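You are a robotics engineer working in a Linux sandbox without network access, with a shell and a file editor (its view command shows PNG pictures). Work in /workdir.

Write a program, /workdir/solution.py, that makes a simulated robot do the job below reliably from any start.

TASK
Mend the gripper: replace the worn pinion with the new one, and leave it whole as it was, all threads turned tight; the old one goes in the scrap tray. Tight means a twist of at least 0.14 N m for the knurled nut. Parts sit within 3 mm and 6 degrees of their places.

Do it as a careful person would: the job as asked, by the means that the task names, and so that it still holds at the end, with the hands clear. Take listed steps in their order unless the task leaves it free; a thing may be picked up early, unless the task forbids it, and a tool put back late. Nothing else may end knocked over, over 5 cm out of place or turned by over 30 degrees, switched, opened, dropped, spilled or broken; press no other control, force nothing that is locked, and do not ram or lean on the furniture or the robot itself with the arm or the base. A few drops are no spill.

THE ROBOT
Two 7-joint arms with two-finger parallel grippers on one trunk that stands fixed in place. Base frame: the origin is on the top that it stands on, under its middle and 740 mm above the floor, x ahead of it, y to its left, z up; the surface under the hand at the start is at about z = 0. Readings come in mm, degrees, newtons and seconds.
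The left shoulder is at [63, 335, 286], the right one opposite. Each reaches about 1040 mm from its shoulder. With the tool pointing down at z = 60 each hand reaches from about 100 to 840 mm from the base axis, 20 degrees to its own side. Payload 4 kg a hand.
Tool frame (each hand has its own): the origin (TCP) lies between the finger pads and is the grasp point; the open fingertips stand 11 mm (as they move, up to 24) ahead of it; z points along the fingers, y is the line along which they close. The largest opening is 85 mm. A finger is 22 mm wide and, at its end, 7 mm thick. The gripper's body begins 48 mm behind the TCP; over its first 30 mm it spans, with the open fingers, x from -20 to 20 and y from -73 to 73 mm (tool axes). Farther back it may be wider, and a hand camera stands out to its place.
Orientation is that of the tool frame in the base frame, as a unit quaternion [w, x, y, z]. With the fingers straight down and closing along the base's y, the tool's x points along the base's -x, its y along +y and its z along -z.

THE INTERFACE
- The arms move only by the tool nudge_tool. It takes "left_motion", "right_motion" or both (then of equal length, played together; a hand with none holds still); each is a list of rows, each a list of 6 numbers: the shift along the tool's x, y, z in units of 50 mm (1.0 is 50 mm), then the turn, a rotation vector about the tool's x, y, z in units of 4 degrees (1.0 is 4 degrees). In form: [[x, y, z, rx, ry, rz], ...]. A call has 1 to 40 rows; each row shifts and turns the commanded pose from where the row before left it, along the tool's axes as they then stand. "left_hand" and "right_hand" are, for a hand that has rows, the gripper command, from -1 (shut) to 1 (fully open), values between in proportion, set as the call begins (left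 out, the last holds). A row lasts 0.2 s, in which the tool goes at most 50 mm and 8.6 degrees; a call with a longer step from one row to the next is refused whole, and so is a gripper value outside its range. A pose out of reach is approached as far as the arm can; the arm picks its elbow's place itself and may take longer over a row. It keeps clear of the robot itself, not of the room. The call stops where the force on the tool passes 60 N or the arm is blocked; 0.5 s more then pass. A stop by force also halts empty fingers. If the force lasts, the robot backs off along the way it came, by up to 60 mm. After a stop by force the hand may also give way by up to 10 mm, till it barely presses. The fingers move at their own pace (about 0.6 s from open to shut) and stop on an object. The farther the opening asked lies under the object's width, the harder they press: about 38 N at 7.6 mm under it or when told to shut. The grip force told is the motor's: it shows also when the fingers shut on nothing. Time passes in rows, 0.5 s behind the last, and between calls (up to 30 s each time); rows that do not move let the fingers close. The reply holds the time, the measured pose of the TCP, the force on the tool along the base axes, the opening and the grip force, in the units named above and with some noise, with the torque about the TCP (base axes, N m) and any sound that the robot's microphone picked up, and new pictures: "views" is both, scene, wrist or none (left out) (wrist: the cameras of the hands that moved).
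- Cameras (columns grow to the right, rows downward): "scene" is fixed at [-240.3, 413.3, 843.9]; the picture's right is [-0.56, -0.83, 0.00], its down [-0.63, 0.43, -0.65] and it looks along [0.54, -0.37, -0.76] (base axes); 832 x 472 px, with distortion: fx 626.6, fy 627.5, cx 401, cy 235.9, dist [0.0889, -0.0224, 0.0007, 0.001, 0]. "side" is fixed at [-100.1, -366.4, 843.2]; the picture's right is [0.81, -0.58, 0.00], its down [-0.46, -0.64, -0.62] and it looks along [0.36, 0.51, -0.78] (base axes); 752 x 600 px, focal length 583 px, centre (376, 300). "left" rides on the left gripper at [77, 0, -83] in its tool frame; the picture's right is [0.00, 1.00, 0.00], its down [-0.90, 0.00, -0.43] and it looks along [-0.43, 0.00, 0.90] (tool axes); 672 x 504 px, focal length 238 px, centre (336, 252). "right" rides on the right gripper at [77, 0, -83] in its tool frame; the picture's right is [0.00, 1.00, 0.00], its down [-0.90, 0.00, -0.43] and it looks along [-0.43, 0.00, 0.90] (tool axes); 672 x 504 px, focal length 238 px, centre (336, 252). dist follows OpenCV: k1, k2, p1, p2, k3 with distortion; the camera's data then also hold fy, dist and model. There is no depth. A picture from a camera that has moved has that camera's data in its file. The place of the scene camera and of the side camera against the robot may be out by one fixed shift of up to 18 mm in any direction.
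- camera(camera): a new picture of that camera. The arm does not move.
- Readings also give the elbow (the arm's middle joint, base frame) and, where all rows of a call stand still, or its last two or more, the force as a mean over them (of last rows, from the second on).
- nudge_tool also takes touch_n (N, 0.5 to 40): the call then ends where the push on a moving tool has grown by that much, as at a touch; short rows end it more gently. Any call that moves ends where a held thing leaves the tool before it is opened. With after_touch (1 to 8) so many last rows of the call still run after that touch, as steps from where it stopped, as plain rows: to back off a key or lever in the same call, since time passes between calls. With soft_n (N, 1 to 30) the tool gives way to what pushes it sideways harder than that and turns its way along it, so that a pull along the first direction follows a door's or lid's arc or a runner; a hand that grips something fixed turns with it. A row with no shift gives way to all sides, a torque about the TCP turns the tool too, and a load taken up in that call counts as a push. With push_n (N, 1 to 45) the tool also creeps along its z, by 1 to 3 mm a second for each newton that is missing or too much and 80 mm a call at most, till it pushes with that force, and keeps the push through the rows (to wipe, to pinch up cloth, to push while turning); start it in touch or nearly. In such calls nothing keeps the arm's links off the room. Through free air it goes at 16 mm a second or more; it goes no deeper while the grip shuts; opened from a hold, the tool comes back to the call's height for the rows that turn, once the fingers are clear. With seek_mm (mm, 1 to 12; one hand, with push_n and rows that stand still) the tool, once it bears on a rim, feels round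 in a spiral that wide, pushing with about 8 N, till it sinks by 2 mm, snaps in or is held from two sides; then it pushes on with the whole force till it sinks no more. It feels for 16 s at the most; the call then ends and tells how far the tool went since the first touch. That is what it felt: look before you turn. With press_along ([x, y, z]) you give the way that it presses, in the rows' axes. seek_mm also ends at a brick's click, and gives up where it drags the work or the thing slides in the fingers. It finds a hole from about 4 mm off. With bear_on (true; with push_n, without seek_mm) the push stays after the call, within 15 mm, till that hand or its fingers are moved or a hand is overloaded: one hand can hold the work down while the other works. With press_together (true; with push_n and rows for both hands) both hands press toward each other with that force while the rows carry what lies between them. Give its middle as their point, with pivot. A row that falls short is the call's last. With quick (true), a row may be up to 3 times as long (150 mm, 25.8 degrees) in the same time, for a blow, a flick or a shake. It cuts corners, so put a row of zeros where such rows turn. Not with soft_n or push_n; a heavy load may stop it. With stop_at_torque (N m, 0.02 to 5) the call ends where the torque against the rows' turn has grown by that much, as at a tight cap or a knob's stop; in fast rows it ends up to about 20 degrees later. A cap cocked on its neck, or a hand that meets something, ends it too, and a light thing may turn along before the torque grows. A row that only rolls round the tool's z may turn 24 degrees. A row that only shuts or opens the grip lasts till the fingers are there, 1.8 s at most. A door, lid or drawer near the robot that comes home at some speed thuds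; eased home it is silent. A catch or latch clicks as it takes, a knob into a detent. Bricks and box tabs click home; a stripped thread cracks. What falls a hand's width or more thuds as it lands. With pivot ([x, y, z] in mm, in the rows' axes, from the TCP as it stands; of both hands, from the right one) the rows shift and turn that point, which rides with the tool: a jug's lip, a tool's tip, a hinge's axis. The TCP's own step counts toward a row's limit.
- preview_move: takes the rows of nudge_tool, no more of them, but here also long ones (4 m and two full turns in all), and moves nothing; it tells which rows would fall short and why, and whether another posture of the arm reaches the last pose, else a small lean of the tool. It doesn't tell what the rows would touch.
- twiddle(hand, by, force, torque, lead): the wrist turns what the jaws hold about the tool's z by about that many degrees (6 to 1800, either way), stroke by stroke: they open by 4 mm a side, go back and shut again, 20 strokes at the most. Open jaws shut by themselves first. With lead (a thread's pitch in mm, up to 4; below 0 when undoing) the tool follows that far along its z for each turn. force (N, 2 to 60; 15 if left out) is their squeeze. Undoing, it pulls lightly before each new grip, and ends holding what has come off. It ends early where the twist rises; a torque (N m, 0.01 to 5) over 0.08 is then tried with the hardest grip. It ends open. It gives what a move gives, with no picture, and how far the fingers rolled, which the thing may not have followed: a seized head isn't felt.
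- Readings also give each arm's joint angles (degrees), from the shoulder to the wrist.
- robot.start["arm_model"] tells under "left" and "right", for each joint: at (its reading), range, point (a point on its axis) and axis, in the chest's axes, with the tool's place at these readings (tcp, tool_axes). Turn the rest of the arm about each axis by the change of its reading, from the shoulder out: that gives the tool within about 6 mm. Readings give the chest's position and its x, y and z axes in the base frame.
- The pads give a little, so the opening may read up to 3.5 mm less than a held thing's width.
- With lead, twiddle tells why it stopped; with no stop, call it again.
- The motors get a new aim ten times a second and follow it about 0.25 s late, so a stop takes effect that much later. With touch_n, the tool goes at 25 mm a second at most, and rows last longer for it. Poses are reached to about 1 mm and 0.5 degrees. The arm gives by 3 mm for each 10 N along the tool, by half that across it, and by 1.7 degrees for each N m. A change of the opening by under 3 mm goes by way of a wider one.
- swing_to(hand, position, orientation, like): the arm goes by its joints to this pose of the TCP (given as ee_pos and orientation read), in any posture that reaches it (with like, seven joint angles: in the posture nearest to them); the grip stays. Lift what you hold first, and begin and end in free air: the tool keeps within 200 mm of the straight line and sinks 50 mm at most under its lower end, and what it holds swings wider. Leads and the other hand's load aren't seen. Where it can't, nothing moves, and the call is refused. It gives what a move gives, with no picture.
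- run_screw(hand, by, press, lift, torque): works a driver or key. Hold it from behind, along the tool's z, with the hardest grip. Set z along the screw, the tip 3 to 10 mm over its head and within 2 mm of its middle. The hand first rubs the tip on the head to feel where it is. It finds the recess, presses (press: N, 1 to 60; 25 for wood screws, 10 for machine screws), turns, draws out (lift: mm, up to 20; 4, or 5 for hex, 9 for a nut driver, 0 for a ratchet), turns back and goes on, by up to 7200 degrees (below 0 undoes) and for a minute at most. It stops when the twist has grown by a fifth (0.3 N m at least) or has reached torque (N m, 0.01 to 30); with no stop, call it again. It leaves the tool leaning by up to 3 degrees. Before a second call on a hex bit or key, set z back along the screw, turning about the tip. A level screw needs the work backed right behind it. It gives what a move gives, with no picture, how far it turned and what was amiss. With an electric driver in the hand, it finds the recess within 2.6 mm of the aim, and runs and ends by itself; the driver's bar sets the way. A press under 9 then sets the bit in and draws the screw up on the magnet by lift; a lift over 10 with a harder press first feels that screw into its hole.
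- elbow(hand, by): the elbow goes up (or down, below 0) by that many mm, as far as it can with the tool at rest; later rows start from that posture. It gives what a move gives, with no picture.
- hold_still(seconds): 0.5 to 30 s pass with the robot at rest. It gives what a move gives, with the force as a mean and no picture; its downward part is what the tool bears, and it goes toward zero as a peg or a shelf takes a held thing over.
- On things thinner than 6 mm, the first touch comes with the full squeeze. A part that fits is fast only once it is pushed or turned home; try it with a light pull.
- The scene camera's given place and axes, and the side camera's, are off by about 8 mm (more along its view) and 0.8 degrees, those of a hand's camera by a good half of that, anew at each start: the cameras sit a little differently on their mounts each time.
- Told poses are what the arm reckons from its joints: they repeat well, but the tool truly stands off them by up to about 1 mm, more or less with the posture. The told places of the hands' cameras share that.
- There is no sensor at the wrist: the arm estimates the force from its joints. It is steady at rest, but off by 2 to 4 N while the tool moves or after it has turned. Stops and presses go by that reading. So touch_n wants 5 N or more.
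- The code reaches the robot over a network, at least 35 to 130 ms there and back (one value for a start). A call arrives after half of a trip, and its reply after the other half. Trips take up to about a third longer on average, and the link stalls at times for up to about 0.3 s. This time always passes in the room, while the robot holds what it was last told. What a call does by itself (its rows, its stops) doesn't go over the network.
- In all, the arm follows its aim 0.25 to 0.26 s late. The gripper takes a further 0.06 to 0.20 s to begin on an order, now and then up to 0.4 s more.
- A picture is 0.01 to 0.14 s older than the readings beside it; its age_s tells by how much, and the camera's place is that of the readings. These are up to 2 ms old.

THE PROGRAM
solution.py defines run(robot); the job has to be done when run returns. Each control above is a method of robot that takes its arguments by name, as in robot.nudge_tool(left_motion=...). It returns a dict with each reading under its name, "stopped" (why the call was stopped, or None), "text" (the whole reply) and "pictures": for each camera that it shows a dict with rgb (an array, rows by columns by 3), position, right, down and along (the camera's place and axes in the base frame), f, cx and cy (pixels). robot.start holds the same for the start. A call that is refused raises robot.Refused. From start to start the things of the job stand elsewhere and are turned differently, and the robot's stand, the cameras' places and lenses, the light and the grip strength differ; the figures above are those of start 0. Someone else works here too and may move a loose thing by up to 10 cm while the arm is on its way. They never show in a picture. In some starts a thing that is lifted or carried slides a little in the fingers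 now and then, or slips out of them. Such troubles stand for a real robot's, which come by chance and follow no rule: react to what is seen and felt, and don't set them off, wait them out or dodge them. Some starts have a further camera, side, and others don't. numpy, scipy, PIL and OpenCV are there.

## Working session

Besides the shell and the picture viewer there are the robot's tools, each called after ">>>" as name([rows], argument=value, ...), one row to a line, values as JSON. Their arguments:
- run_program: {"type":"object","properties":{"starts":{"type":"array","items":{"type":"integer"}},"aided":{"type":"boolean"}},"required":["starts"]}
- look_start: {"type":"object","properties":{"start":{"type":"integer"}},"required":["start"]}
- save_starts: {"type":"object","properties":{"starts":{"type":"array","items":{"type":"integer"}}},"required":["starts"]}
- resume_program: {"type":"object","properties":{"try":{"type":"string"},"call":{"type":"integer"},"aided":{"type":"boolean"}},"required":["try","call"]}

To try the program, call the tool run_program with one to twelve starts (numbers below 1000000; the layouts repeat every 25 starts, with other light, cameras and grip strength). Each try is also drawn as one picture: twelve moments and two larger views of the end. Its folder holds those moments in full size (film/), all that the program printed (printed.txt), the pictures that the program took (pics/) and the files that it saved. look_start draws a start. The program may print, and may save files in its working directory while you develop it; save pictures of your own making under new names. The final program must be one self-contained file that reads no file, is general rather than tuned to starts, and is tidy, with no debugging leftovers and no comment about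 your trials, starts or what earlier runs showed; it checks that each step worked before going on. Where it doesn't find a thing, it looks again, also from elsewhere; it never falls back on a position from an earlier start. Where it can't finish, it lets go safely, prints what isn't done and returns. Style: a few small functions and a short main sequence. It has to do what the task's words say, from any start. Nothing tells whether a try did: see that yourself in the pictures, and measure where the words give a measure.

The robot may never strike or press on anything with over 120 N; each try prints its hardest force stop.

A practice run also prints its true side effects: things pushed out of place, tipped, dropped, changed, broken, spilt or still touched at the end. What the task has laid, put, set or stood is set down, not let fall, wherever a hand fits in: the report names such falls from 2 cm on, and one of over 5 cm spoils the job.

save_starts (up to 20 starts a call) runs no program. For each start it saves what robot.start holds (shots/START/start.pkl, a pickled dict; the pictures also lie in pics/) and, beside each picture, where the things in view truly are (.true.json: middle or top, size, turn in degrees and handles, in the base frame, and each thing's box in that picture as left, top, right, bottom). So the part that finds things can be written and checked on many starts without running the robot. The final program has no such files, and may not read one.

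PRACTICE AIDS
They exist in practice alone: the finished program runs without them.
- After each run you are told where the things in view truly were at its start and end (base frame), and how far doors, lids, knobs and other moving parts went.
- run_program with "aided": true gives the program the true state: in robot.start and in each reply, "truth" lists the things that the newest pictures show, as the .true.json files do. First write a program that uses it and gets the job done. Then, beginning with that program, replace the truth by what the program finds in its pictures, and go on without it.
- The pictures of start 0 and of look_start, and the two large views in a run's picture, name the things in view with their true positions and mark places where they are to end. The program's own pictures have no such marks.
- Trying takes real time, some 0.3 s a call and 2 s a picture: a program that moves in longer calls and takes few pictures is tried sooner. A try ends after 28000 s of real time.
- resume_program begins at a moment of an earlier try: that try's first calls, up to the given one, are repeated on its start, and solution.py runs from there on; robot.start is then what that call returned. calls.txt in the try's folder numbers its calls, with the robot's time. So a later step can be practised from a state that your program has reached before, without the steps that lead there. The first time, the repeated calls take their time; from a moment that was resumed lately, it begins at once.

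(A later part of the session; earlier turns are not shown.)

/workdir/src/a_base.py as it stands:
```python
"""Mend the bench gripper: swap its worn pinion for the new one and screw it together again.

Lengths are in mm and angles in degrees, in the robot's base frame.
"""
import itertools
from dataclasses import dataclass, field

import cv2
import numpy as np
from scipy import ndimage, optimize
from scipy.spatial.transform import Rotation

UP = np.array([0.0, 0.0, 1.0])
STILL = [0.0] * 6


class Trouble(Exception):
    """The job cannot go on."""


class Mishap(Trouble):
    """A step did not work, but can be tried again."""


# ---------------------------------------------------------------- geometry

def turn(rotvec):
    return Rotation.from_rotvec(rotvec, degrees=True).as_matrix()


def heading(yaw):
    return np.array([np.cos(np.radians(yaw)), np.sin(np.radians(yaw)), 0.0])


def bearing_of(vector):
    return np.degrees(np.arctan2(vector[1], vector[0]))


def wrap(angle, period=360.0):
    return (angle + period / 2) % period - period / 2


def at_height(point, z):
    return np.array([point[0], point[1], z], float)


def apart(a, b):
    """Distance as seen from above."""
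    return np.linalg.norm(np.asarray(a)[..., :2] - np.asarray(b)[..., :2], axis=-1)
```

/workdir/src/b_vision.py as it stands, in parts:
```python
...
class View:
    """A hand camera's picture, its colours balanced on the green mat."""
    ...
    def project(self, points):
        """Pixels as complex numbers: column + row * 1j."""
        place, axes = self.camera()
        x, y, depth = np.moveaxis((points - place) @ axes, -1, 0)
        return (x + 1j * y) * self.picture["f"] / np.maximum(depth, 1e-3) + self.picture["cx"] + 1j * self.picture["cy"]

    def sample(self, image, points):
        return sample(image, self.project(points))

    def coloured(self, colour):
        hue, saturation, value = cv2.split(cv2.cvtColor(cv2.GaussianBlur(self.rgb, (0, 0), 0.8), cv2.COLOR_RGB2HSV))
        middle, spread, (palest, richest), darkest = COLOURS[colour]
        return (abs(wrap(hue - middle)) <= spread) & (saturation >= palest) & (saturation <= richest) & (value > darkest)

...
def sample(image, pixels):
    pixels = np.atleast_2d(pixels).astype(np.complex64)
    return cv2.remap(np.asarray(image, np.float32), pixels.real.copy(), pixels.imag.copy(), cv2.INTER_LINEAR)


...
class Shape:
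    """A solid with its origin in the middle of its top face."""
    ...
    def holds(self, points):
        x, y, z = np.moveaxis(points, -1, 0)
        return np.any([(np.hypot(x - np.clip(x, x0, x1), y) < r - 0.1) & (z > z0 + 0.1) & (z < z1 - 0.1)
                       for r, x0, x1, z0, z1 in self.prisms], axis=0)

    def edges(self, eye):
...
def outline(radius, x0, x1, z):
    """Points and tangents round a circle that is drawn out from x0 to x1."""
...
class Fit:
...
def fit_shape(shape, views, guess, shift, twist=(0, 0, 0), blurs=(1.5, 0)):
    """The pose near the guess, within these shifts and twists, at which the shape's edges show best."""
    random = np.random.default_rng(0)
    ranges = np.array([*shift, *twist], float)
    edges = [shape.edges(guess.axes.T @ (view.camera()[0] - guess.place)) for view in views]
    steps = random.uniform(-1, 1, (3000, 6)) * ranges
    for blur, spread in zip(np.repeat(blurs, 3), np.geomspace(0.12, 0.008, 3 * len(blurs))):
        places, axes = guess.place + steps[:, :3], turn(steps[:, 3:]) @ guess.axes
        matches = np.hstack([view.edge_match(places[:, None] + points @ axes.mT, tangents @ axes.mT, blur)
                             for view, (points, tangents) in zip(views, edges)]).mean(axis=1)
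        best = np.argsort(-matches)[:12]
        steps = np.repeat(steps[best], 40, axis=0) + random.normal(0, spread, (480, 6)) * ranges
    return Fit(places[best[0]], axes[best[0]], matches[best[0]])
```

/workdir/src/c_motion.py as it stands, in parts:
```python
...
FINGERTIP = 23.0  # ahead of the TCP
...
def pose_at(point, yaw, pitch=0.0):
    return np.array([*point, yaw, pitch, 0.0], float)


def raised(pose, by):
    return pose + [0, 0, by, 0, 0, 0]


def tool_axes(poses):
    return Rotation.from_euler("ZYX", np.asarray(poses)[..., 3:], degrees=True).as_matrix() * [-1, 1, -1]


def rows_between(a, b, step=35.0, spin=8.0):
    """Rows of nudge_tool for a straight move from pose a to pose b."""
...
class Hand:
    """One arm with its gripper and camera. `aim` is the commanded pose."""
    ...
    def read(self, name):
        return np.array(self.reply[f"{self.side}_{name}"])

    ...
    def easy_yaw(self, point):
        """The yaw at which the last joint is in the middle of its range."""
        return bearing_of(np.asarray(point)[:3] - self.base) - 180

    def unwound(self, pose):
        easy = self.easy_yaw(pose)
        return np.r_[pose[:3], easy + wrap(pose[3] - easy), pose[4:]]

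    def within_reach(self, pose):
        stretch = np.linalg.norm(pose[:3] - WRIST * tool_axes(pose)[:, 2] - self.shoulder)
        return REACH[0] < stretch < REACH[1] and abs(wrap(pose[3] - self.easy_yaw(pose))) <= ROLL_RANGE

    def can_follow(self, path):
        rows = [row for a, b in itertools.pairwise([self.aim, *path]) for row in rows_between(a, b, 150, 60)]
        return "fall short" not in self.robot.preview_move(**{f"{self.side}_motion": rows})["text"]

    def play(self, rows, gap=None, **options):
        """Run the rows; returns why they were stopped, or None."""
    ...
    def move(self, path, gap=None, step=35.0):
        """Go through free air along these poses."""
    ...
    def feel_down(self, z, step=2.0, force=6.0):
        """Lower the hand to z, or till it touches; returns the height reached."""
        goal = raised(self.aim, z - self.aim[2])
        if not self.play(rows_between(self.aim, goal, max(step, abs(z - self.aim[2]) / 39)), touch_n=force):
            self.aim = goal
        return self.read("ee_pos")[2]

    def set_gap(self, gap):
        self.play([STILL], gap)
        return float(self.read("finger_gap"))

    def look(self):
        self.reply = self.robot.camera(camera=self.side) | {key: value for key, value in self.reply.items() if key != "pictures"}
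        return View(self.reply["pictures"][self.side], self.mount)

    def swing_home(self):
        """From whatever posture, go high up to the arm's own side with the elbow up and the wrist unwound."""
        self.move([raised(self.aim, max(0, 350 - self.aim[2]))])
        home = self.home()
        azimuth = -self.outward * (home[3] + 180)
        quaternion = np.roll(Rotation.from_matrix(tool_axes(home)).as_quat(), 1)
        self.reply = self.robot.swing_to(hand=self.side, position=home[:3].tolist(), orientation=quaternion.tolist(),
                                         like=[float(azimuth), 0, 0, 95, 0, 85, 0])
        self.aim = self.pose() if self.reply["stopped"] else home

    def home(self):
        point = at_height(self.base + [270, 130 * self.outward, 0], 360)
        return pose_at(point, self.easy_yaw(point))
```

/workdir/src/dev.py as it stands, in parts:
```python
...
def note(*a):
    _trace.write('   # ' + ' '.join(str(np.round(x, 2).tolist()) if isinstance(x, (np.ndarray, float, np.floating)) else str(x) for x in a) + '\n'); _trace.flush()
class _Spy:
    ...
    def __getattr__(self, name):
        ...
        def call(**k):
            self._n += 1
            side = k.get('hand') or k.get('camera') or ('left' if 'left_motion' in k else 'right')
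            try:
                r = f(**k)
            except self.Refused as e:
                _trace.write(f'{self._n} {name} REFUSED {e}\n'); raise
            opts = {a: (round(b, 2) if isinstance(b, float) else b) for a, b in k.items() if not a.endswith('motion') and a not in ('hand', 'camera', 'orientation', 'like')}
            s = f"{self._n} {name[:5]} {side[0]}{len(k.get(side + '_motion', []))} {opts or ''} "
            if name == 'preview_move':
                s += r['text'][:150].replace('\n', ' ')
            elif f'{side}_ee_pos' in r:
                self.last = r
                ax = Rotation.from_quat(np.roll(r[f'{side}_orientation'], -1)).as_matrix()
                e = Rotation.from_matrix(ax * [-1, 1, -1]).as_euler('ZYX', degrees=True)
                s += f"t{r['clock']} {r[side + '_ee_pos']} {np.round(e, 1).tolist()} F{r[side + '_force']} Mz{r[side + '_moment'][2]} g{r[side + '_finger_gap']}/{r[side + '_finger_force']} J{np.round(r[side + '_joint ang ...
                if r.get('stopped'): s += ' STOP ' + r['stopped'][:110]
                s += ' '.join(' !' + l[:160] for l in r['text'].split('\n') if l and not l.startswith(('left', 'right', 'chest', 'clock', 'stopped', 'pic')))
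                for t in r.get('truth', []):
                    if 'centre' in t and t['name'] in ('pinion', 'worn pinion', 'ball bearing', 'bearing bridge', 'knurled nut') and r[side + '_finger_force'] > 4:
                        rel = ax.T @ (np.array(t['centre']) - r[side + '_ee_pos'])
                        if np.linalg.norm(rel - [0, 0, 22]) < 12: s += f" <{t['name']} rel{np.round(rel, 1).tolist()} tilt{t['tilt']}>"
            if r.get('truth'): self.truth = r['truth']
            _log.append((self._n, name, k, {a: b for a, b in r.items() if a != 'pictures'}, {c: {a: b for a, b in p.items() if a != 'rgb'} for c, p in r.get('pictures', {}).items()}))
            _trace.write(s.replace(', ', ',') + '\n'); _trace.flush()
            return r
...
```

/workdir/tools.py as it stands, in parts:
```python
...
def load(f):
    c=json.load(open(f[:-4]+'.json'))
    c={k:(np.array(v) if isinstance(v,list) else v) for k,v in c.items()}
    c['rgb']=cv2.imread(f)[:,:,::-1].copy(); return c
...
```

```bash
cd /workdir; python - <<'EOF'
p='/workdir/src/c_motion.py'
s=open(p).read()
a=s.index('        self.reply = self.robot.camera(')
b=s.index('    def swing_home')
s=s[:a]+'        return View(self.robot.camera(camera=self.side)["pictures"][self.side], self.mount)\n\n'+s[b:]
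open(p,'w').write(s)
p='/workdir/src/b_vision.py'
s=open(p).read()
s=s.replace('''        x, y, depth = np.moveaxis((points - place) @ axes, -1, 0)''','''        x, y, depth = np.moveaxis(np.float32(points - place) @ np.float32(axes), -1, 0)''') if 0 else s
s=s.replace("(3000, 6)","(2000, 6)")
s=s.replace('''        return np.any([(np.hypot(x - np.clip(x, x0, x1), y) < r - 0.1) & (z > z0 + 0.1) & (z < z1 - 0.1)
                       for r, x0, x1, z0, z1 in self.prisms], axis=0)
''','''        inside = np.zeros(x.shape, bool)
        for r, x0, x1, z0, z1 in self.prisms:
            inside |= (np.hypot(x - np.clip(x, x0, x1), y) < r - 0.1) & (z > z0 + 0.1) & (z < z1 - 0.1)
        return inside
''')
open(p,'w').write(s)
EOF
cat > src/d_parts.py <<'EOF'

# ---------------------------------------------------------------- the parts

@dataclass
class Kind:
    shape: Shape
    colours: tuple
    width: float  # between the fingers
    hold: float  # how far the fingertips reach down over it
    seat: float  # height of its top when fitted
    lead: float  # how far it slides on to get there
    period: float = 0.0  # turn after which it fits again; 0 if it is round

    @property
    def height(self):
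        return -min(prism[3] for prism in self.shape.prisms)

    @property
    def radius(self):
        return max(max(prism[0] + prism[2] for prism in self.shape.prisms), 14.0)


STUD = 37.0  # from the axle
NUT = Kind(Shape([(10.6, 0, 0, -14, 0), (7, 0, 0, -30, -14)], [(3, 0, -30)]), ("grey",), 22, 15, 88, 10)
BRIDGE = Kind(Shape([(14.8, 0, 0, -12, -1), (17, -30, 30, -18, -12)],
                    [(3.6, x, z) for x in (-STUD, STUD) for z in (-12, -18)] + [(11, 0, -18)]),
              ("blue",), 30, 9.5, 70, 15, 180)
BEARING = Kind(Shape([(11, 0, 0, -8, 0)], [(r, 0, z) for r in (3.7, 5.4, 8.7) for z in (0, -8)]),
               ("red", "grey"), 22, 6.5, 56, 8)
PINION_SHAPE = Shape([(8, 0, 0, -12, 0), (9.5, 0, 0, -22, -12)], [(3.9, 0, 0), (3.9, 0, -22)])
NEW_PINION = Kind(PINION_SHAPE, ("gold",), 16, 9, 48, 30, 30)
WORN_PINION = Kind(PINION_SHAPE, ("brown",), 16, 9, 48, 30)
LID = Shape([(10.6, -STUD, -STUD, 4, 18), (10.6, STUD, STUD, 4, 18), (14.8, 0, 0, -12, -1), (17, -30, 30, -13, -12)])
HOUSING_BLOCKS = [  # half length along the studs, half length along the racks, least distance from the axle, top
    (55, 85, 0, 10), (48, 62, 0, 40), (12, 48, 33, 78), (44, 7, 30, 67)]


@dataclass
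class Piece:
    name: str
    kind: Kind
    fit: Fit = None  # where it was last known to be
    fitted: bool = True


def tooth_yaw(views, place):
    """The direction of one of the twelve teeth of an upright new pinion."""
    angles = np.arange(0, 360, 2.5)
    ring = place - 12 * UP + np.array([[r * heading(a) for a in angles] for r in (10.5, 11.5, 12.5)])
    gold = sum(view.sample(view.rgb[..., 0] - view.rgb[..., 2], ring).sum(axis=0) for view in views)
    return np.angle(gold @ np.exp(12j * np.radians(angles)), deg=True) / 12


# ---------------------------------------------------------------- the bench from above

class Ground:
    """A map of where the mat lies bare, and of how high the things on it may be."""
    CELL, CORNER, CELLS = 2.0, np.array([-160.0, -560.0]), (390, 620)
    CLUTTER, TALL = 32.0, 275.0

    def __init__(self):
        self.points = np.dstack([np.indices(self.CELLS).transpose(1, 2, 0) * self.CELL + self.CORNER, np.zeros(self.CELLS)])
        self.bare = np.zeros(self.CELLS, bool)

    def learn(self, view):
        pixels, eye = view.project(self.points), view.camera()[0]
        plain = (apart(self.points, eye) < 0.3 * eye[2]) & (pixels.imag > 2) & (pixels.imag < 170)
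        self.bare = (sample(view.coloured("mat"), pixels) > 0.5) | (self.bare & ~plain)

    def cell(self, points):
        index = np.clip(np.round((np.asarray(points)[..., :2] - self.CORNER) / self.CELL), 0, np.array(self.CELLS) - 1)
        return tuple(np.moveaxis(index.astype(int), -1, 0))

    def off_limits(self):
        """Wide stretches without mat: the leaflet, what lies beyond the mat and what has not been seen."""
        covered = cv2.morphologyEx(np.uint8(~self.bare), cv2.MORPH_CLOSE, np.ones((5, 5)))
        return cv2.morphologyEx(covered, cv2.MORPH_OPEN, np.ones((81, 81))) > 0

    def heights(self):
        rows = np.arange(self.CELLS[0])[:, None]
        depth = (rows - np.maximum.accumulate(np.where(self.off_limits(), 0, rows))) * self.CELL
        covered = cv2.morphologyEx(np.uint8(~self.bare), cv2.MORPH_OPEN, np.ones((3, 3)))
        return np.maximum(np.minimum(2.5 * depth, self.TALL), covered * self.CLUTTER)

    def patches(self, view, colour, z, areas):
        """Middles and directions of the patches of a colour whose area lies in this range, the largest first."""
        mask = view.sample(view.coloured(colour), self.points + z * UP) > 0.5
        labels, count = ndimage.label(ndimage.binary_closing(mask, iterations=2))
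        sizes, off_limits, found = np.bincount(labels.ravel()) * self.CELL ** 2, self.off_limits(), []
        for label in np.argsort(-sizes):
            if label and areas[0] <= sizes[label] <= areas[1]:
                points = self.points[labels == label]
                middle = points.mean(axis=0)
                if not off_limits[self.cell(middle)]:
                    found.append(Fit(at_height(middle, z), turn(UP * bearing_of(np.linalg.svd(points - middle, False)[2][0]))))
        return found


def hand_points(gap):
    """Points on the outside of the two fingers, and of the rest of the hand, in the tool frame."""
    fingers = [(x, side * (gap / 2 + out), z) for side in (-1, 1) for x in (-11, 0, 11)
               for out, z in ((0, FINGERTIP), (8, FINGERTIP), (16, 0))]
    knuckles = [(x, side * min(gap / 2 + 40, 73), -45) for side in (-1, 1) for x in (-20, 20)]
    body = [45 * heading(angle) - z * UP for angle in range(0, 360, 45) for z in (75, 130, 190, 250, 310)]
    camera = [(77 + x, y, -65) for x in (-25, 25) for y in (-30, 0, 30)]
    return np.array(fingers, float), np.array(knuckles + body + camera, float)

EOF
cat > src/e_bench.py <<'EOF'

# ---------------------------------------------------------------- getting about

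YAWS = np.arange(0, 360, 15.0)
PITCHES = (0, -10, 10, -20, 20, -30, 30)
LOOK_GAP = 70.0
LOOKOUTS = [("right", 300, -170, 0), ("right", 250, 30, 0), ("right", 230, 230, 20),
            ("right", 200, 130, -15), ("right", 350, 100, 0), ("right", 330, -300, 0),
            ("left", 330, 440, 0), ("left", 300, 200, 0), ("left", 180, 60, 0)]  # hand, x, y, pitch


class Bench:
    """The two hands, and what is known of the things in front of them."""

    def __init__(self, robot):
        self.robot = robot
        self.hands = {side: Hand(robot, side) for side in ("right", "left")}
        self.hand = self.hands["right"]
        self.ground = Ground()
        self.views = []  # the last few pictures
        self.housing = None  # its x runs through the studs, its y along the racks
        self.pieces = []
        self.load = None  # the piece in the hand
        self.grip = None  # its pose in the tool frame

    def look(self):
        view = self.hand.look()
        self.ground.learn(view)
        self.views = self.views[-3:] + [view]
        return view

    def look_out(self, side, x, y, pitch):
        """A picture from high up."""
        self.use(self.hands[side])
        if not self.travel(pose_at((x, y, 325), self.hand.easy_yaw((x, y, 0)), pitch), LOOK_GAP):
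            raise Mishap("there is no way to a lookout")
        return self.look()

    def heights(self, without=None):
        """How high things stand on each cell of the map."""
        points, heights = self.ground.points, self.ground.heights()
        if without is not None:
            heights[(apart(points, without.fit.place) < without.kind.radius + 12) & (heights <= Ground.CLUTTER)] = 0
        if self.housing is not None:
            x, y, _ = np.abs((points - self.housing.place) @ self.housing.axes).transpose(2, 0, 1)
            for half_x, half_y, inner, top in HOUSING_BLOCKS:
                heights[(x < half_x) & (y < half_y) & (np.hypot(x, y) >= inner)] = top
        for piece in self.pieces:
            if piece.fit is not None and piece is not without and piece is not self.load:
                under = apart(points, piece.fit.place) < piece.kind.radius
                heights[under] = np.maximum(heights[under], piece.fit.place[2])
        heights[apart(points, np.zeros(3)) < 62] = 115
        for hand in self.hands.values():
            heights[apart(points, hand.base) < 60] = 400
        return ndimage.maximum_filter(heights, 3)

    def overlaps(self, poses, gap, heights):
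        """For each pose, how far the fingers with their load, and the rest of the hand, dip into what is there."""
        fingers, rest = hand_points(gap)
        if self.load:
            rims = np.vstack([outline(r, x0, x1, z0)[0][::4] for r, x0, x1, z0, _ in self.load.kind.shape.prisms])
            fingers = np.vstack([fingers, self.grip.place + rims @ self.grip.axes.T])
        places = [poses[:, None, :3] + points @ tool_axes(poses).mT for points in (fingers, rest)]
        return [heights[self.ground.cell(points)] - points[..., 2] for points in places]

    def travel(self, goal, gap=None, hover=0.0):
        """Go up, across and down to `hover` above the goal; False if no way is clear."""
        hand, heights = self.hand, self.heights()
        goal = hand.unwound(goal)
        end = raised(goal, hover)
        middle = (hand.aim + end) / 2
        detour = hand.unwound(pose_at((max(middle[0], 260), np.clip(middle[1], -120, 160), middle[2]), middle[3]))
        for stops in ([hand.aim, end], [hand.aim, detour, end]):
            level = np.vstack([np.linspace(a, b, 30) for a, b in itertools.pairwise(stops)]) * [1, 1, 0, 1, 1, 1]
            clear = np.hstack(self.overlaps(level, gap or hand.read("finger_gap"), heights)).max() + 12
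            path = [raised(stop, max(0, clear - stop[2])) for stop in stops] + [end]
            if clear < 340 and hand.can_follow(path + [goal]):
                hand.move(path, gap)
                return True
        return False

    def ranked(self, hand, poses, gap, heights, dislike):
        """Those of the poses that the hand can take, with their costs, the easiest first."""
        options = []
        for pose, fingers, rest in zip(poses, *self.overlaps(poses, gap, heights)):
            if fingers.max() <= Ground.CLUTTER + 1 and rest.max() < -5 and hand.within_reach(pose):
                strain = 0.02 * abs(wrap(pose[3] - hand.easy_yaw(pose))) + 0.5 * abs(pose[4])
                cost = np.maximum(fingers, 0).mean() + 0.1 * max(0, rest.max() + 40) + strain + dislike(pose)
                options.append((cost + 8 * (hand.side == "left") + 3 * (hand is not self.hand), pose))
        return sorted(options, key=lambda option: option[0])

    def reach(self, poses, gap=None, hover=0.0, target=None, dislike=lambda pose: 0):
        """Bring a hand to `hover` above the easiest of these poses; returns that pose, or None."""
        poses, heights = np.array(poses), self.heights(without=target)
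        hands = [self.hand] if self.load else self.hands.values()
        options = [(hand, self.ranked(hand, poses, gap or hand.read("finger_gap"), heights, dislike)) for hand in hands]
        for hand, ranked in sorted([option for option in options if option[1]], key=lambda option: option[1][0][0]):
            self.use(hand)
            for _, pose in ranked[:30]:
                if self.travel(pose, gap, hover):
                    return hand.unwound(pose)
        return None

    def use(self, hand):
        """Work with this hand from now on; the other one gets out of its way."""
        if hand is not self.hand:
            if not self.travel(self.hand.home()):
                raise Trouble("an arm cannot get out of the other one's way")
            self.hand = hand
            if not hand.calibrated:
                calibrate(self, self.housing)


# ---------------------------------------------------------------- finding things

def survey(bench):
    """Bring both arms into a known posture, map the bench and measure where the housing stands."""
    waiting = [bench.hands["left"], bench.hands["right"]]
    for hand in waiting * 2:
        try:
            if hand in waiting:
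                hand.swing_home()
                waiting.remove(hand)
        except bench.robot.Refused:
            continue
    if waiting:
        raise Trouble("the arms cannot be brought into their working posture")
    views = []
    for lookout in [lookout for lookout in LOOKOUTS if lookout[0] == "right"]:
        views.append(bench.look_out(*lookout))
        guesses = [(apart(guess.place, view.camera()[0]), guess) for view in views if len(views) >= 3
                   for guess in bench.ground.patches(view, "blue", 62, (1200, 5000))]
        for _, guess in sorted(guesses, key=lambda pair: pair[0])[:2]:
            try:
                housing = calibrate(bench, guess)
            except Mishap:
                continue
            bench.housing, bench.ground, bench.views = housing, Ground(), views
            for view in views:
                bench.ground.learn(view)
            return
    raise Trouble("the gripper to be mended was not found")


def calibrate(bench, guess):
    """Look at the bridge and its nuts from all round; this tells both how the camera sits and where they are."""
    hand, sightings = bench.hand, []
    marks = [(-STUD, 0, 18), (STUD, 0, 18), (0, 0, -1)]
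    rings = [Shape([], [(radius, 0, 0)]) for radius in (10.6, 10.6, 14.8)]
    lid = Fit(at_height(guess.place, BRIDGE.seat), guess.axes)
    for back, aside, z, roll in [(20, 0, 240, 0), (40, 45, 175, 55), (0, 0, 130, 110), (50, -25, 135, 45),
                                 (0, 0, 130, -10), (30, -45, 175, -60), (0, 0, 130, -110), (40, 0, 135, -70)]:
        yaw = hand.easy_yaw(lid.place) + roll
        pose = pose_at(at_height(lid.place, z) + turn(UP * yaw) @ [back, aside, 0], yaw)
        try_pose = hand.within_reach(pose) and hover_to(bench, pose)
        if not try_pose:
            continue
        view = hand.look()
        seen = fit_shape(LID, [view], lid, (20, 20, 15), (0, 0, 7), blurs=(4, 1.5, 0))
        note("lid", seen.place, bearing_of(seen.axes[:, 0]), seen.match)
        if seen.match > 0.25:
            fits = [fit_shape(ring, [view], Fit(seen.place + seen.axes @ mark, np.eye(3)), (1.5, 1.5, 0), blurs=(0,))
                    for ring, mark in zip(rings, marks)]
            sightings.append((view, view.project(np.array([fit.place for fit in fits]))))
            lid = Fit(at_height(seen.place, BRIDGE.seat), seen.axes) if len(sightings) == 1 else lid
        elif not sightings:
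            break

    def errors(unknown):
        hand.mount[:] = unknown[:6]
        points = at_height(unknown[6:8], BRIDGE.seat) + marks @ turn(UP * unknown[8]).T
        misses = np.concatenate([view.project(points) - pixels for view, pixels in sightings])
        return np.r_[misses.real, misses.imag, unknown[:3] / 20, unknown[3:6] / 2]

    if len(sightings) < 4:
        raise Mishap("the bridge and its nuts are not seen clearly")
    start = np.r_[np.zeros(6), lid.place[:2], bearing_of(lid.axes[:, 0])]
    best = optimize.least_squares(errors, start, loss="soft_l1", f_scale=0.5).x
    note("calibration", best, errors(best))
    if np.median(np.abs(errors(best))) > 0.7:
        hand.mount[:] = 0
        raise Mishap("the pictures of the bridge do not agree")
    hand.calibrated = True
    return Fit(at_height(best[6:8], 0), turn(UP * best[8]))


def hover_to(bench, pose):
    """A straight move above the housing, where nothing is as high as the hand."""
    hand = bench.hand
    pose = hand.unwound(pose)
    if apart(hand.aim, pose) > 130:
        return bench.travel(pose, 85)
    if not hand.can_follow([pose]):
        return False
    hand.move([pose], 85)
    return True


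def look_round(bench, piece, point, count):
    """Close pictures of a point from sides that differ as much as the room allows."""
    heights, views, yaws = bench.heights(), [], []
    poses = np.array([pose_at(point + 55 * UP, yaw, pitch) for yaw in YAWS for pitch in PITCHES])
    poses[:, :3] += 32 * (-tool_axes(poses)[:, :, 2] - UP)
    poses[:, 2] += np.clip(bench.overlaps(poses, LOOK_GAP, heights)[0].max(axis=1) + 14, 0, 80)
    for _ in range(count):
        pose = bench.reach(poses, LOOK_GAP, dislike=lambda pose: sum(0.15 * max(0, 105 - abs(wrap(pose[3] - yaw))) for yaw in yaws))
        if pose is not None:
            yaws.append(pose[3])
            views.append(bench.look())
    return views


def guesses_for(bench, piece):
    """Places where the piece may be: where it last was, then where its colour shows from ever more lookouts."""
    kind, tried = piece.kind, []
    if piece.fit is not None:
        tried.append(piece.fit.place)
        yield piece.fit
    near = piece.fit.place if piece.fit is not None else bench.housing.place
    lookouts = sorted(LOOKOUTS, key=lambda lookout: apart(lookout[1:3], near) + 400 * (lookout[0] == "left"))
    areas = np.array([0.12, 2.2]) * np.pi * kind.radius * max(prism[0] for prism in kind.shape.prisms) * 1.3
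    for lookout in [None, *lookouts]:
        views = [bench.look_out(*lookout)] if lookout else list(bench.views)
        patches = [patch for view in views for colour in kind.colours
                   for patch in bench.ground.patches(view, colour, kind.height * 0.7, areas)]
        for patch in patches:
            taken = [other.fit.place for other in bench.pieces if other is not piece and other.fit is not None]
            if all(apart(patch.place, place) > 15 for place in tried + taken):
                tried.append(patch.place)
                yield Fit(at_height(patch.place, kind.height), patch.axes)


def locate(bench, piece):
    """Find a loose piece and measure its pose."""
    kind = piece.kind
    for guess in guesses_for(bench, piece):
        views = look_round(bench, piece, guess.place, 2)
        if len(views) < 2:
            continue
        fit = fit_shape(kind.shape, views, guess, (12, 12, 5), (0, 0, 12 * (kind is BRIDGE)), blurs=(3, 1.5, 0))
        if kind is NEW_PINION:
            fit.axes = turn(UP * tooth_yaw(views, fit.place))
        note("locate", piece.name, guess.place, fit.place, bearing_of(fit.axes[:, 0]), fit.match, truth_of(bench, piece, fit))
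        if fit.match > 0.22:
            piece.fit = fit
            return
    raise Trouble(f"the {piece.name} was not found")


def seen_at(bench, piece, fit, shift):
    """Take a picture; the pose near this one at which it shows the piece, or None."""
    seen = fit_shape(piece.kind.shape, [bench.look()], fit, shift, (0, 0, 3 * (piece.kind is BRIDGE)))
    note("seen_at", piece.name, fit.place, seen.place - fit.place, seen.match, truth_of(bench, piece, fit))
    return seen if seen.match > 0.2 else None


def find_tray(bench):
    for lookout in sorted(LOOKOUTS, key=lambda lookout: (lookout[0] == "left", lookout[2])):
        if lookout[0] == bench.hand.side:
            for patch in bench.ground.patches(bench.look_out(*lookout), "red", 10, (7000, 18000)):
                return patch.place
    raise Trouble("the scrap tray was not found")

EOF
cat > src/f_job.py <<'EOF'

# ---------------------------------------------------------------- handling

def seat_of(bench, kind, stud=0):
    return Fit(bench.housing.place + bench.housing.axes @ [stud * STUD, 0, kind.seat], bench.housing.axes)


def working_yaw(bench):
    """A yaw at which the fingers pass between the studs and the jaws of the racks."""
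    easy = bench.hands["right"].easy_yaw(bench.housing.place)
    studs = bearing_of(bench.housing.axes[:, 0])
    return easy + min((wrap(studs + slant - easy, 180) for slant in (-55, 55)), key=abs)


def grasp_pose(kind, place, yaw, pitch=0.0):
    pose = pose_at(place - UP * (kind.hold - 9 * abs(np.sin(np.radians(pitch)))), yaw, pitch)
    pose[:3] -= FINGERTIP * tool_axes(pose)[:, 2]
    return pose


def close_on(bench, piece, pose):
    """Go down round the piece and grip it."""
    hand, width = bench.hand, piece.kind.width
    if hand.feel_down(pose[2], step=4, force=8) > pose[2] + 2.5:
        raise Mishap("the fingers met something on their way down")
    if not -3.5 < hand.set_gap(width - 9) - width < 1.5:
        raise Mishap("the fingers did not close on it")
    axes = tool_axes(pose)
    bench.load, bench.grip = piece, Fit((piece.fit.place - pose[:3]) @ axes, axes.T @ piece.fit.axes)


def lift(bench, by):
    """Raise the piece in the hand, slowly at first, and make sure that it came along."""
    hand, piece = bench.hand, bench.load
    piece.fitted = False
    start = hand.aim[2]
    if hand.feel_down(start + by, step=4, force=15) < start + by - 3:
        raise Mishap("it is stuck")
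    check_grip(bench)


def check_grip(bench):
    hand = bench.hand
    if hand.read("finger_force") < 5 or not -3.5 < hand.read("finger_gap") - bench.load.kind.width < 2:
        raise Mishap("it is no longer in the fingers")


def let_go(bench, width):
    """Open the fingers a little and draw them up."""
    hand = bench.hand
    bench.load = None
    hand.set_gap(width + 9)
    hand.move([raised(hand.aim, 45)], step=15)


def take_out(bench, piece):
    """Lift a fitted piece off the axle or the studs."""
    pose = bench.hand.unwound(grasp_pose(piece.kind, piece.fit.place, working_yaw(bench)))
    if not bench.travel(pose, piece.kind.width + 9, hover=piece.kind.hold + 12):
        raise Trouble("the housing is out of reach")
    close_on(bench, piece, pose)
    lift(bench, piece.kind.lead + 6)


def pick_up(bench, piece):
    """Find a loose piece and take it the way it will have to be held for fitting."""
    kind = piece.kind
    locate(bench, piece)
    yaws = YAWS
    if kind.period:
        turned = bearing_of(piece.fit.axes[:, 0])
        yaws = [turned + slant + k * kind.period for slant in (-55, 55) for k in range(round(360 / kind.period))]
    poses = [grasp_pose(kind, piece.fit.place, yaw, pitch) for yaw in yaws for pitch in PITCHES]
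    pose = bench.reach(poses, kind.width + 14, hover=kind.hold + 10, target=piece)
    if pose is None:
        raise Trouble(f"the {piece.name} is out of reach")
    close_on(bench, piece, pose)
    lift(bench, 20)


def set_down(bench, points, leans=(0,)):
    """Stand the piece in the hand on the first of these points that can be reached."""
    hand, piece, grip = bench.hand, bench.load, bench.grip
    level = Rotation.from_matrix(grip.axes.T * [-1, 1, -1]).as_euler("ZYX", degrees=True)[1]
    for point in points:
        poses = np.array([pose_at(point + UP * piece.kind.height, yaw, level + lean) for yaw in YAWS for lean in leans])
        poses[:, :3] -= tool_axes(poses) @ grip.place
        pose = bench.reach(poses, hover=16)
        if pose is not None:
            break
    else:
        raise Trouble(f"there is no place to set the {piece.name} down")
    check_grip(bench)
    note("set_down", piece.name, point, hand.feel_down(pose[2] - 6, force=5) - pose[2])
    piece.fit = Fit(point + UP * piece.kind.height, turn(UP * bearing_of(tool_axes(pose) @ grip.axes[:, 0])))
    let_go(bench, piece.kind.width + 4)
    if not seen_at(bench, piece, piece.fit, (8, 8, 0)):
        locate(bench, piece)


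def free_spots(bench, radius):
    """Bare places on the mat that the right hand reaches well, the roomiest and nearest to the housing first."""
    points, heights = bench.ground.points, bench.heights()
    room = ndimage.distance_transform_edt(heights == 0) * Ground.CELL
    headroom = ndimage.distance_transform_edt(heights < 100) * Ground.CELL
    stretch = apart(points, bench.hands["right"].base)
    merit = np.minimum(room - radius, 35) + 0.3 * np.minimum(headroom, 110) - 0.05 * apart(points, bench.housing.place)
    merit[(room < radius + 5) | (stretch < 280) | (stretch > 620)] = -np.inf
    for _ in range(12):
        spot = points[np.unravel_index(np.argmax(merit), merit.shape)]
        if np.isfinite(merit.max()):
            yield spot
        merit[apart(points, spot) < 50] = -np.inf


def put_aside(bench):
    set_down(bench, free_spots(bench, bench.load.kind.radius))


def put_in_tray(bench, tray):
    hand, piece = bench.hand, bench.load
    outward = at_height(tray - hand.base, 0)
    set_down(bench, [at_height(tray, 4) + 20 * outward / np.linalg.norm(outward)], leans=(0, -7, -14, -21))
    around = piece.fit.place * [1, 1, 0] + 4 * UP + np.array([24 * heading(angle) for angle in YAWS])
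    view = bench.views[-1]
    share = view.sample(view.coloured("red"), around).mean()
    note("tray", tray, share)
    if share < 0.3:
        raise Mishap("it is not in the tray")


def slide_on(bench, seat, yaw, short=0.0):
    """Lower the piece in the hand on to its axle or stud until it stands `short` above its seat."""
    hand, piece = bench.hand, bench.load
    pose = hand.unwound(pose_at(seat.place + short * UP, yaw))
    pose[:3] -= tool_axes(pose) @ bench.grip.place
    if not bench.travel(pose, hover=piece.kind.lead - short + 6):
        raise Trouble("the housing is out of reach")
    check_grip(bench)
    held = Fit(hand.pose()[:3] + tool_axes(hand.pose()) @ bench.grip.place, tool_axes(hand.pose()) @ bench.grip.axes)
    seen_at(bench, piece, held, (4, 4, 0))
    reached = hand.feel_down(pose[2] - 3)
    note("slide_on", piece.name, pose, reached - pose[2])
    if reached > pose[2] + 1.5:
        hand.play([STILL] * 3, push_n=7, seek_mm=3)
        hand.aim = hand.pose()
        if hand.aim[2] > pose[2] + 1.5:
            hand.move([raised(pose, piece.kind.lead + 10)], step=5)
            put_aside(bench)
            raise Mishap("it does not go on")
    piece.fit = seat


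def fit_in(bench, piece):
    """Put a piece on the axle, its teeth or holes in line, and see that it is home."""
    kind, seat, yaw = piece.kind, seat_of(bench, piece.kind), working_yaw(bench)
    if kind.period:
        held = bearing_of(tool_axes(pose_at(seat.place, 0)) @ bench.grip.axes[:, 0])
        ideal = yaw if kind is NEW_PINION else bench.hand.easy_yaw(seat.place)
        yaw = ideal + wrap(bearing_of(seat.axes[:, 0]) - held - ideal, kind.period)
    slide_on(bench, seat, yaw)
    let_go(bench, kind.width)
    confirm_seated(bench, piece)


def confirm_seated(bench, piece):
    seen = seen_at(bench, piece, piece.fit, (0.7, 0.7, 8))
    if not seen or abs(seen.place[2] - piece.kind.seat) > 2:
        raise Mishap("it does not sit home")
    piece.fitted = True


STROKE = 220.0


def stroke(hand, by, squeeze):
    """Grip the nut and roll the wrist."""
    hand.set_gap(NUT.width - squeeze)
    if abs(hand.read("finger_gap") - NUT.width) > 3:
        raise Mishap("the nut is not between the fingers")
    hand.move([hand.aim + [0, 0, 0, by, 0, 0]])


def wind_back(hand, pose):
    hand.set_gap(NUT.width + 8)
    hand.move([hand.aim + [0, 0, 0, pose[3] - hand.aim[3], 0, 0], pose])


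def unscrew(bench, nut):
    """Turn a nut off its stud, stroke by stroke, and lift it."""
    hand = bench.hand
    pose = hand.unwound(grasp_pose(NUT, nut.fit.place, hand.easy_yaw(nut.fit.place) - STROKE / 2))
    if not bench.travel(pose, NUT.width + 10, hover=NUT.hold + 10):
        raise Trouble("the nut is out of reach")
    close_on(bench, nut, pose)
    for turns in np.arange(1, 20) * STROKE / 360:
        stroke(hand, STROKE, 9)
        if turns > 6:
            start = hand.read("ee_pos")[2]
            hand.play(rows_between(hand.aim, raised(hand.aim, 5), 1.7) + [STILL])
            hand.aim = raised(hand.aim, 5)
            note("pull", turns, hand.read("ee_pos")[2] - start, hand.read("force"))
            if hand.read("ee_pos")[2] > start + 3:
                return lift(bench, 10)
            hand.move([raised(hand.aim, -5)])
        wind_back(hand, raised(pose, min(turns, 6)))
    raise Trouble("a nut does not come off")


def screw_on(bench, nut, stud):
    """Set a nut on its stud, run it down with a light grip and tighten it."""
    hand, seat = bench.hand, seat_of(bench, NUT, stud)
    slide_on(bench, seat, hand.easy_yaw(seat.place) + STROKE / 2, short=5.7)
    start = hand.aim.copy()
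    hand.move([raised(start, -1.2)])
    bench.load = None
    for turns in np.arange(1, 9) * STROKE / 360:
        stroke(hand, -STROKE, 4)
        wind_back(hand, raised(start, -turns - 0.5))
    hand.move([hand.aim - [0, 0, 0, STROKE / 2, 0, 0]])
    for _ in range(3):
        hand.reply = bench.robot.twiddle(hand=hand.side, by=900, lead=1.0, torque=0.22)
        hand.aim = hand.pose()
        if hand.reply["stopped"]:
            break
    tight = "torque" in (hand.reply["stopped"] or "")
    hand.aim[4:] = hand.pose()[4:]
    let_go(bench, NUT.width)
    confirm_seated(bench, nut)
    if not tight:
        raise Trouble("a nut does not come tight")


# ---------------------------------------------------------------- the job

def attempt(bench, piece, deliver):
    """Take a piece, from the housing or from wherever it lies, and deliver it; try again after a mishap."""
    for _ in range(5):
        try:
            if not piece.fitted:
                pick_up(bench, piece)
            elif piece.kind is NUT:
                unscrew(bench, piece)
            else:
                take_out(bench, piece)
            if bench.hand.side == "left" or abs(bench.hand.aim[4]) > 3:
                put_aside(bench)
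                continue
            return deliver()
        except Mishap as mishap:
            print(f"{piece.name}: {mishap}")
            note("MISHAP", piece.name, mishap)
            if bench.load and not piece.fitted:
                piece.fit = Fit(at_height(bench.hand.aim, piece.kind.height), piece.fit.axes)
            let_go(bench, max(piece.kind.width, bench.hand.read("finger_gap") - 9))
    raise Trouble(f"the {piece.name} could not be brought to its place")


def mend(bench):
    survey(bench)
    nuts = {stud: Piece("nut", NUT, seat_of(bench, NUT, stud)) for stud in (-1, 1)}
    bridge, bearing, worn = (Piece(name, kind, seat_of(bench, kind)) for name, kind in
                             (("bridge", BRIDGE), ("bearing", BEARING), ("worn pinion", WORN_PINION)))
    new = Piece("new pinion", NEW_PINION, fitted=False)
    bench.pieces = [*nuts.values(), bridge, bearing, worn, new]
    locate(bench, new)
    if apart(new.fit.place, bench.hands["right"].base) > 620 or bench.hand.side == "left":
        attempt(bench, new, lambda: put_aside(bench))
    bench.use(bench.hands["right"])
    for piece in (*nuts.values(), bridge, bearing):
        attempt(bench, piece, lambda: put_aside(bench))
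    tray = find_tray(bench)
    attempt(bench, worn, lambda: put_in_tray(bench, tray))
    for piece in (new, bearing, bridge):
        attempt(bench, piece, lambda: fit_in(bench, piece))
    for stud, nut in nuts.items():
        attempt(bench, nut, lambda: screw_on(bench, nut, stud))
    bench.travel(bench.hand.home())


def run(robot):
    bench = Bench(robot)
    try:
        mend(bench)
        print("done")
    except Trouble as trouble:
        print(f"Not finished: {trouble}")
EOF
cat >> src/dev.py <<'EOF'
_NAMES = {'nut': 'knurled nut', 'bridge': 'bearing bridge', 'bearing': 'ball bearing', 'worn pinion': 'worn pinion', 'new pinion': 'pinion'}
def truth_of(bench, piece, fit):
    ts = [t for t in bench.robot.truth if t['name'] == _NAMES[piece.name] and 'centre' in t]
    if not ts: return ''
    t = min(ts, key=lambda t: apart(t['centre'], fit.place))
    return f"TRUE {t['centre']} yaw {t['yaw']} tilt {t['tilt']}"
EOF
cat > build.sh <<'EOF'
#!/bin/bash
# build.sh [extra files]: development build
cd /workdir; cat src/a_base.py src/b_vision.py src/c_motion.py src/d_parts.py src/e_bench.py src/f_job.py src/dev.py "$@" > solution.py; python -m py_compile solution.py && wc -l solution.py
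EOF
chmod +x build.sh; cat > x_survey.py <<'EOF'
def experiment(robot):
    bench=Bench(robot)
    survey(bench)
    new = Piece("new pinion", NEW_PINION, fitted=False); bench.pieces=[new]
    t=[t for t in robot.truth if t['name']=='gripper housing']
    print('housing',np.round(bench.housing.place,2),round(bearing_of(bench.housing.axes[:,0]),2),t and (t[0]['centre'],t[0]['yaw']),np.round(bench.hand.mount,2))
    cv2.imwrite('map0.png',np.uint8(np.clip(np.sqrt(bench.heights())*14,0,255)))
    locate(bench,new)
    attempt(bench, new, lambda: put_aside(bench))
    cv2.imwrite('map1.png',np.uint8(np.clip(np.sqrt(bench.heights())*14,0,255)))
    print(find_tray(bench))
EOF
./build.sh x_survey.py
```

```text
1021 solution.py
```

>>> run_program(starts=[7], aided=true)

```text
start 7: the program ran to its end; ended at 147 s after 102 calls; force stops 0; side effects: none; picture: runs/010_start7/film.png
truly, at the start (base frame, mm): gripper housing middle [162.0, -32.0, 34.0], turned -66.0 degrees; finger rack middle [160.0, -43.0, 52.0], turned -66.0 degrees; finger rack middle [163.0, -20.0, 52.0], turned 114.0 degrees; pinion middle [284.0, 146.0, 11.0], turned -23.0 degrees; bearing bridge middle [162.0, -32.0, 61.0], turned -66.0 degrees; knurled nut middle [128.0, -47.0, 73.0], turned -66.0 degrees; knurled nut middle [195.0, -16.0, 73.0], turned -66.0 degrees; worn pinion middle [162.0, -32.0, 37.0], turned -66.0 degrees; scrap tray top [200.0, -270.0, 4.0], turned 90.0 degrees; leaflet middle [460.0, -59.0, 133.0], turned -80.0 degrees
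truly, at the end (base frame, mm): gripper housing middle [162.0, -32.0, 34.0], turned -66.0 degrees; finger rack middle [160.0, -43.0, 52.0], turned -66.0 degrees; finger rack middle [163.0, -20.0, 52.0], turned 114.0 degrees; pinion middle [233.0, 115.0, 11.0], turned -2.0 degrees; bearing bridge middle [162.0, -32.0, 61.0], turned -66.0 degrees; knurled nut middle [128.0, -47.0, 73.0], turned -66.0 degrees; knurled nut middle [195.0, -16.0, 73.0], turned -66.0 degrees; worn pinion middle [162.0, -32.0, 37.0], turned -66.0 degrees; scrap tray top [200.0, -270.0, 4.0], turned 90.0 degrees; spares dish middle [200.0, 220.0, 8.0], turned -90.0 degrees; scrap tray middle [200.0, -270.0, 8.0], turned -90.0 degrees
housing [162.1  -31.97   0.  ] 24.32 ([162.0, -32.0, 34.0], -66.0) [-4.67 -0.04 -4.76  0.34  0.42  0.31]
Traceback (most recent call last):
  File "solution.py", line 1000, in run
    (experiment if 'experiment' in globals() else _run)(spy)
    ~~~~~~~~~~~~~~~~~~~~~~~~~~~~~~~~~~~~~~~~~~~~~~~~~~~^^^^^
  File "solution.py", line 1018, in experiment
    locate(bench,new)
    ~~~~~~^^^^^^^^^^^
  File "solution.py", line 652, in locate
    raise Trouble(f"the {piece.name} was not found")
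<run_path>.Trouble: the new pinion was not found

real 195 sim 146.5 calls 102
```

```bash
cd /workdir/runs/010_start7; ls . pics | grep -v json | tr '\n' ' '; grep -v " previ " trace.txt | cut -c1-230 | sed -e 's/ F\[[^]]*\] Mz[-0-9.]*//' | grep -v " camer" | head -70; grep previ trace.txt | cut -c1-200 | grep -v "every row" | head
```

```text
.: calls.txt film film.png log.pkl map0.png pics printed.txt solution.py trace.txt  pics: 000_left.png 000_right.png 000_scene.png 000_side.png 009_right.png 013_right.png 016_right.png 020_right.png 024_right.png 027_right.png 031_right.png 035_right.png 038_right.png 042_right.png 046_right.png 050_right.png 053_right.png 057_right.png 061_right.png 064_right.png 068_right.png 072_right.png 075_right.png 079_right.png 082_right.png 089_left.png 092_left.png 096_left.png 100_left.png 103_left.png 107_left.png 110_left.png 114_left.png 117_left.png 121_left.png 124_left.png 1 nudge l1  t0.9 [458.7,-31.2,362.8] [0.0,0.0,0.0] g85.1/0.1 J[37,33,-12,52,6,96,134]
2 swing l0 {'position': [330.0,460.1,360.0]} t8.4 [329.8,460.2,360.2] [-154.1,0.1,-0.2] g85.1/0.1 J[-14,-2,11,99,1,83,-1]
3 nudge r2  t9.4 [471.1,-534.6,350.3] [-0.1,0.0,0.0] g85.1/0.0 J[1,23,44,75,-16,88,-139]
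4 swing r0 {'position': [330.0,-459.9,360.0]} t17.2 [330.3,-459.8,359.7] [154.3,-0.1,-0.1] g85.1/0.1 J[-14,-2,11,99,0,83,0]
6 nudge r10 {'right_hand': 0.65} t20.1 [299.4,-169.5,324.8] [-146.2,-0.1,0.2] g69.9/0.2 J[13,-2,-20,105,0,77,1]
9 nudge r7 {'right_hand': 0.65} t22.7 [250.0,30.7,324.9] [-117.7,-0.1,0.1] g69.9/0.0 J[36,17,-35,86,10,80,-10]
12 nudge r7 {'right_hand': 0.65} t25.1 [229.3,230.6,324.7] [-107.1,19.9,-0.0] g69.9/0.2 J[52,28,-35,75,21,62,-15]
15 nudge r10 {'right_hand': 1.0} t28.5 [154.5,-51.1,239.9] [-108.8,0.3,-0.1] g85.1/0.1 J[35,5,-38,116,3,60,-4]
   # lid [163.38, -36.31, 65.38] 24.29 0.45
18 nudge r8 {'right_hand': 1.0} t33.8 [223.3,-42.3,174.8] [-54.3,-0.4,-0.2] g85.1/0.1 J[26,19,-44,117,17,50,47]
   # lid [166.27, -33.02, 65.35] 24.59 0.49
21 nudge r8 {'right_hand': 1.0} t38.5 [162.6,-36.1,129.8] [0.8,0.0,-0.1] g85.1/0.0 J[29,27,-55,125,32,44,76]
   # lid [164.72, -28.46, 65.72] 24.45 0.5
24 nudge r10 {'right_hand': 1.0} t43.0 [162.3,-91.9,135.1] [-64.2,0.0,0.0] g85.1/0.0 J[32,14,-41,133,16,37,32]
   # lid [166.46, -33.14, 65.33] 24.57 0.49
27 nudge r8 {'right_hand': 1.0} t47.6 [162.6,-36.2,129.7] [-119.3,-0.1,0.1] g85.1/0.1 J[51,19,-24,125,12,38,-23]
   # lid [163.9, -35.92, 66.71] 24.48 0.48
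30 nudge r8 {'right_hand': 1.0} t52.1 [125.9,2.9,175.3] [-169.4,0.0,-0.1] g85.1/0.0 J[66,15,-15,117,5,48,-74]
   # lid [159.82, -35.57, 66.22] 24.38 0.49
33 nudge r8 {'right_hand': 1.0} t56.5 [163.5,-36.1,129.7] [140.7,0.2,0.2] g85.1/0.2 J[68,17,-3,126,2,38,-111]
   # lid [157.24, -33.15, 66.61] 24.22 0.47
36 nudge r6 {'right_hand': 1.0} t60.4 [123.1,-36.4,134.9] [-179.3,0.1,0.1] g85.1/0.0 J[67,16,-13,127,6,38,-84]
   # lid [159.26, -35.47, 66.46] 24.42 0.49
   # calibration [-4.67, -0.04, -4.76, 0.34, 0.42, 0.31, 162.1, -31.97, 24.32] [-0.1, 0.38, 0.13, -0.43, 0.55, 0.79, 0.08, 0.13, 0.13, -0.15, 0.06, -0.8, -0.58, -0.2, -0.16, -0.0, -0.53, -0.63, 0.02, -0.2, 0.67, 0.14, 0.27, 0.54, 
39 nudge r12 {'right_hand': 0.65} t66.5 [285.9,140.1,77.3] [-119.9,-0.1,0.1] g70.4/0.0 J[51,45,-23,88,21,51,-21]
42 nudge r6 {'right_hand': 0.65} t69.3 [286.5,140.6,77.3] [-14.8,0.0,0.2] g69.9/0.0 J[31,63,-68,87,61,72,57]
   # locate new pinion [286.59, 140.01, 22.0] [284.79, 144.86, 19.79] 7.82 0.12 TRUE [233.0, 115.0, 11.0] yaw -2.0 tilt 0
45 nudge r14 {'right_hand': 0.65} t75.5 [249.8,30.1,324.9] [-117.7,0.0,0.0] g70.4/0.0 J[20,24,-63,86,22,83,-22]
48 nudge r5 {'right_hand': 0.65} t77.6 [199.9,130.8,325.3] [-107.0,-14.8,-0.1] g70.4/0.1 J[52,45,-55,53,30,110,-22]
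51 nudge r9 {'right_hand': 0.65} t80.7 [233.6,117.7,76.6] [-105.0,-0.2,-0.1] g70.4/0.1 J[39,51,-51,96,46,56,-32]
54 nudge r6 {'right_hand': 0.65} t83.3 [233.6,118.9,76.9] [150.2,-0.3,-0.1] g69.9/0.0 J[86,41,27,98,-24,47,-77]
   # locate new pinion [234.21, 118.21, 22.0] [233.22, 115.38, 20.99] -2.73 0.21 TRUE [233.0, 115.0, 11.0] yaw -2.0 tilt 0
57 nudge r13 {'right_hand': 0.65} t88.5 [300.2,-169.6,325.3] [-146.5,0.0,0.0] g70.4/0.0 J[63,-4,28,106,2,77,-2]
60 nudge r9 {'right_hand': 0.65} t91.3 [349.7,100.6,324.8] [-123.7,-0.1,-0.1] g70.4/0.1 J[68,30,23,65,-11,88,9]
63 nudge r7 {'right_hand': 0.65} t93.8 [228.4,231.0,325.4] [-106.8,20.0,0.3] g70.4/0.1 J[83,24,16,77,-8,60,6]
66 nudge r17 {'right_hand': 0.65} t98.3 [330.1,-299.9,324.9] [-173.3,-0.2,-0.0] g70.4/0.0 J[66,-10,51,109,8,78,-10]
69 nudge r6  t100.7 [330.2,-459.3,360.2] [154.3,0.0,0.1] g70.4/0.1 J[54,-11,68,100,10,84,-13]
71 nudge l19 {'left_hand': 1.0} t105.3 [156.8,-12.5,240.6] [105.7,0.2,0.0] g85.1/0.2 J[38,16,-45,106,12,63,-13]
   # lid [165.67, -31.29, 73.36] 24.57 0.47
74 nudge l8 {'left_hand': 1.0} t110.2 [113.5,-61.1,174.5] [161.2,-0.0,-0.1] g85.1/0.1 J[61,24,-29,107,14,53,-77]
   # lid [162.66, -27.74, 73.88] 24.67 0.47
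77 nudge l8 {'left_hand': 1.0} t114.3 [165.9,-31.6,129.4] [-143.6,-0.1,-0.0] g85.1/0.0 J[64,24,-12,114,7,42,-117]
   # lid [158.54, -28.07, 74.43] 24.28 0.45
80 nudge l10 {'left_hand': 1.0} t119.5 [133.6,14.2,135.0] [151.5,0.1,-0.0] g85.1/0.0 J[52,20,-31,123,16,41,-66]
   # lid [163.58, -28.0, 73.93] 24.42 0.44
83 nudge l8 {'left_hand': 1.0} t123.8 [166.3,-31.5,130.1] [96.5,-0.1,-0.1] g85.1/0.1 J[42,31,-45,113,29,48,-19]
   # lid [165.46, -31.64, 73.21] 24.61 0.44
86 nudge l8 {'left_hand': 1.0} t128.1 [218.8,-40.6,174.7] [46.3,0.2,-0.2] g85.1/0.0 J[26,36,-62,105,36,62,32]
   # lid [164.37, -35.89, 73.51] 24.39 0.48
89 nudge l8 {'left_hand': 1.0} t132.3 [165.6,-31.6,130.0] [-3.6,0.0,0.0] g85.1/0.1 J[29,44,-70,113,49,60,62]
   # lid [160.68, -36.8, 73.37] 24.68 0.47
92 nudge l6 {'left_hand': 1.0} t136.4 [198.1,-7.2,134.9] [36.6,-0.1,-0.0] g85.1/0.0 J[25,37,-62,115,41,54,34]
   # lid [163.16, -35.99, 73.79] 24.53 0.46
   # calibration [4.51, -0.86, 3.62, 0.21, 0.02, 0.16, 161.0, -32.22, 24.33] [0.04, -0.08, 0.05, -0.12, -0.4, 0.31, -0.37, -0.02, -0.88, 0.77, 0.15, 0.13, 0.13, 0.13, 0.1, 0.42, 0.42, -0.62, 0.41, -0.44, 0.18, -0.58, 0.18, -0.58, 
95 nudge l11 {'left_hand': 0.65} t141.1 [179.5,60.2,325.0] [114.1,0.2,0.0] g70.4/0.1 J[3,0,-62,103,0,77,2]
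98 nudge l7 {'left_hand': 0.65} t143.6 [300.2,201.0,324.9] [151.8,0.1,0.3] g70.4/0.1 J[-15,-5,-38,107,-3,77,6]
101 nudge l8 {'left_hand': 0.65} t146.5 [328.7,440.8,324.5] [-157.7,0.2,0.0] g70.4/0.0 J[-35,-2,-12,105,0,77,1]
```

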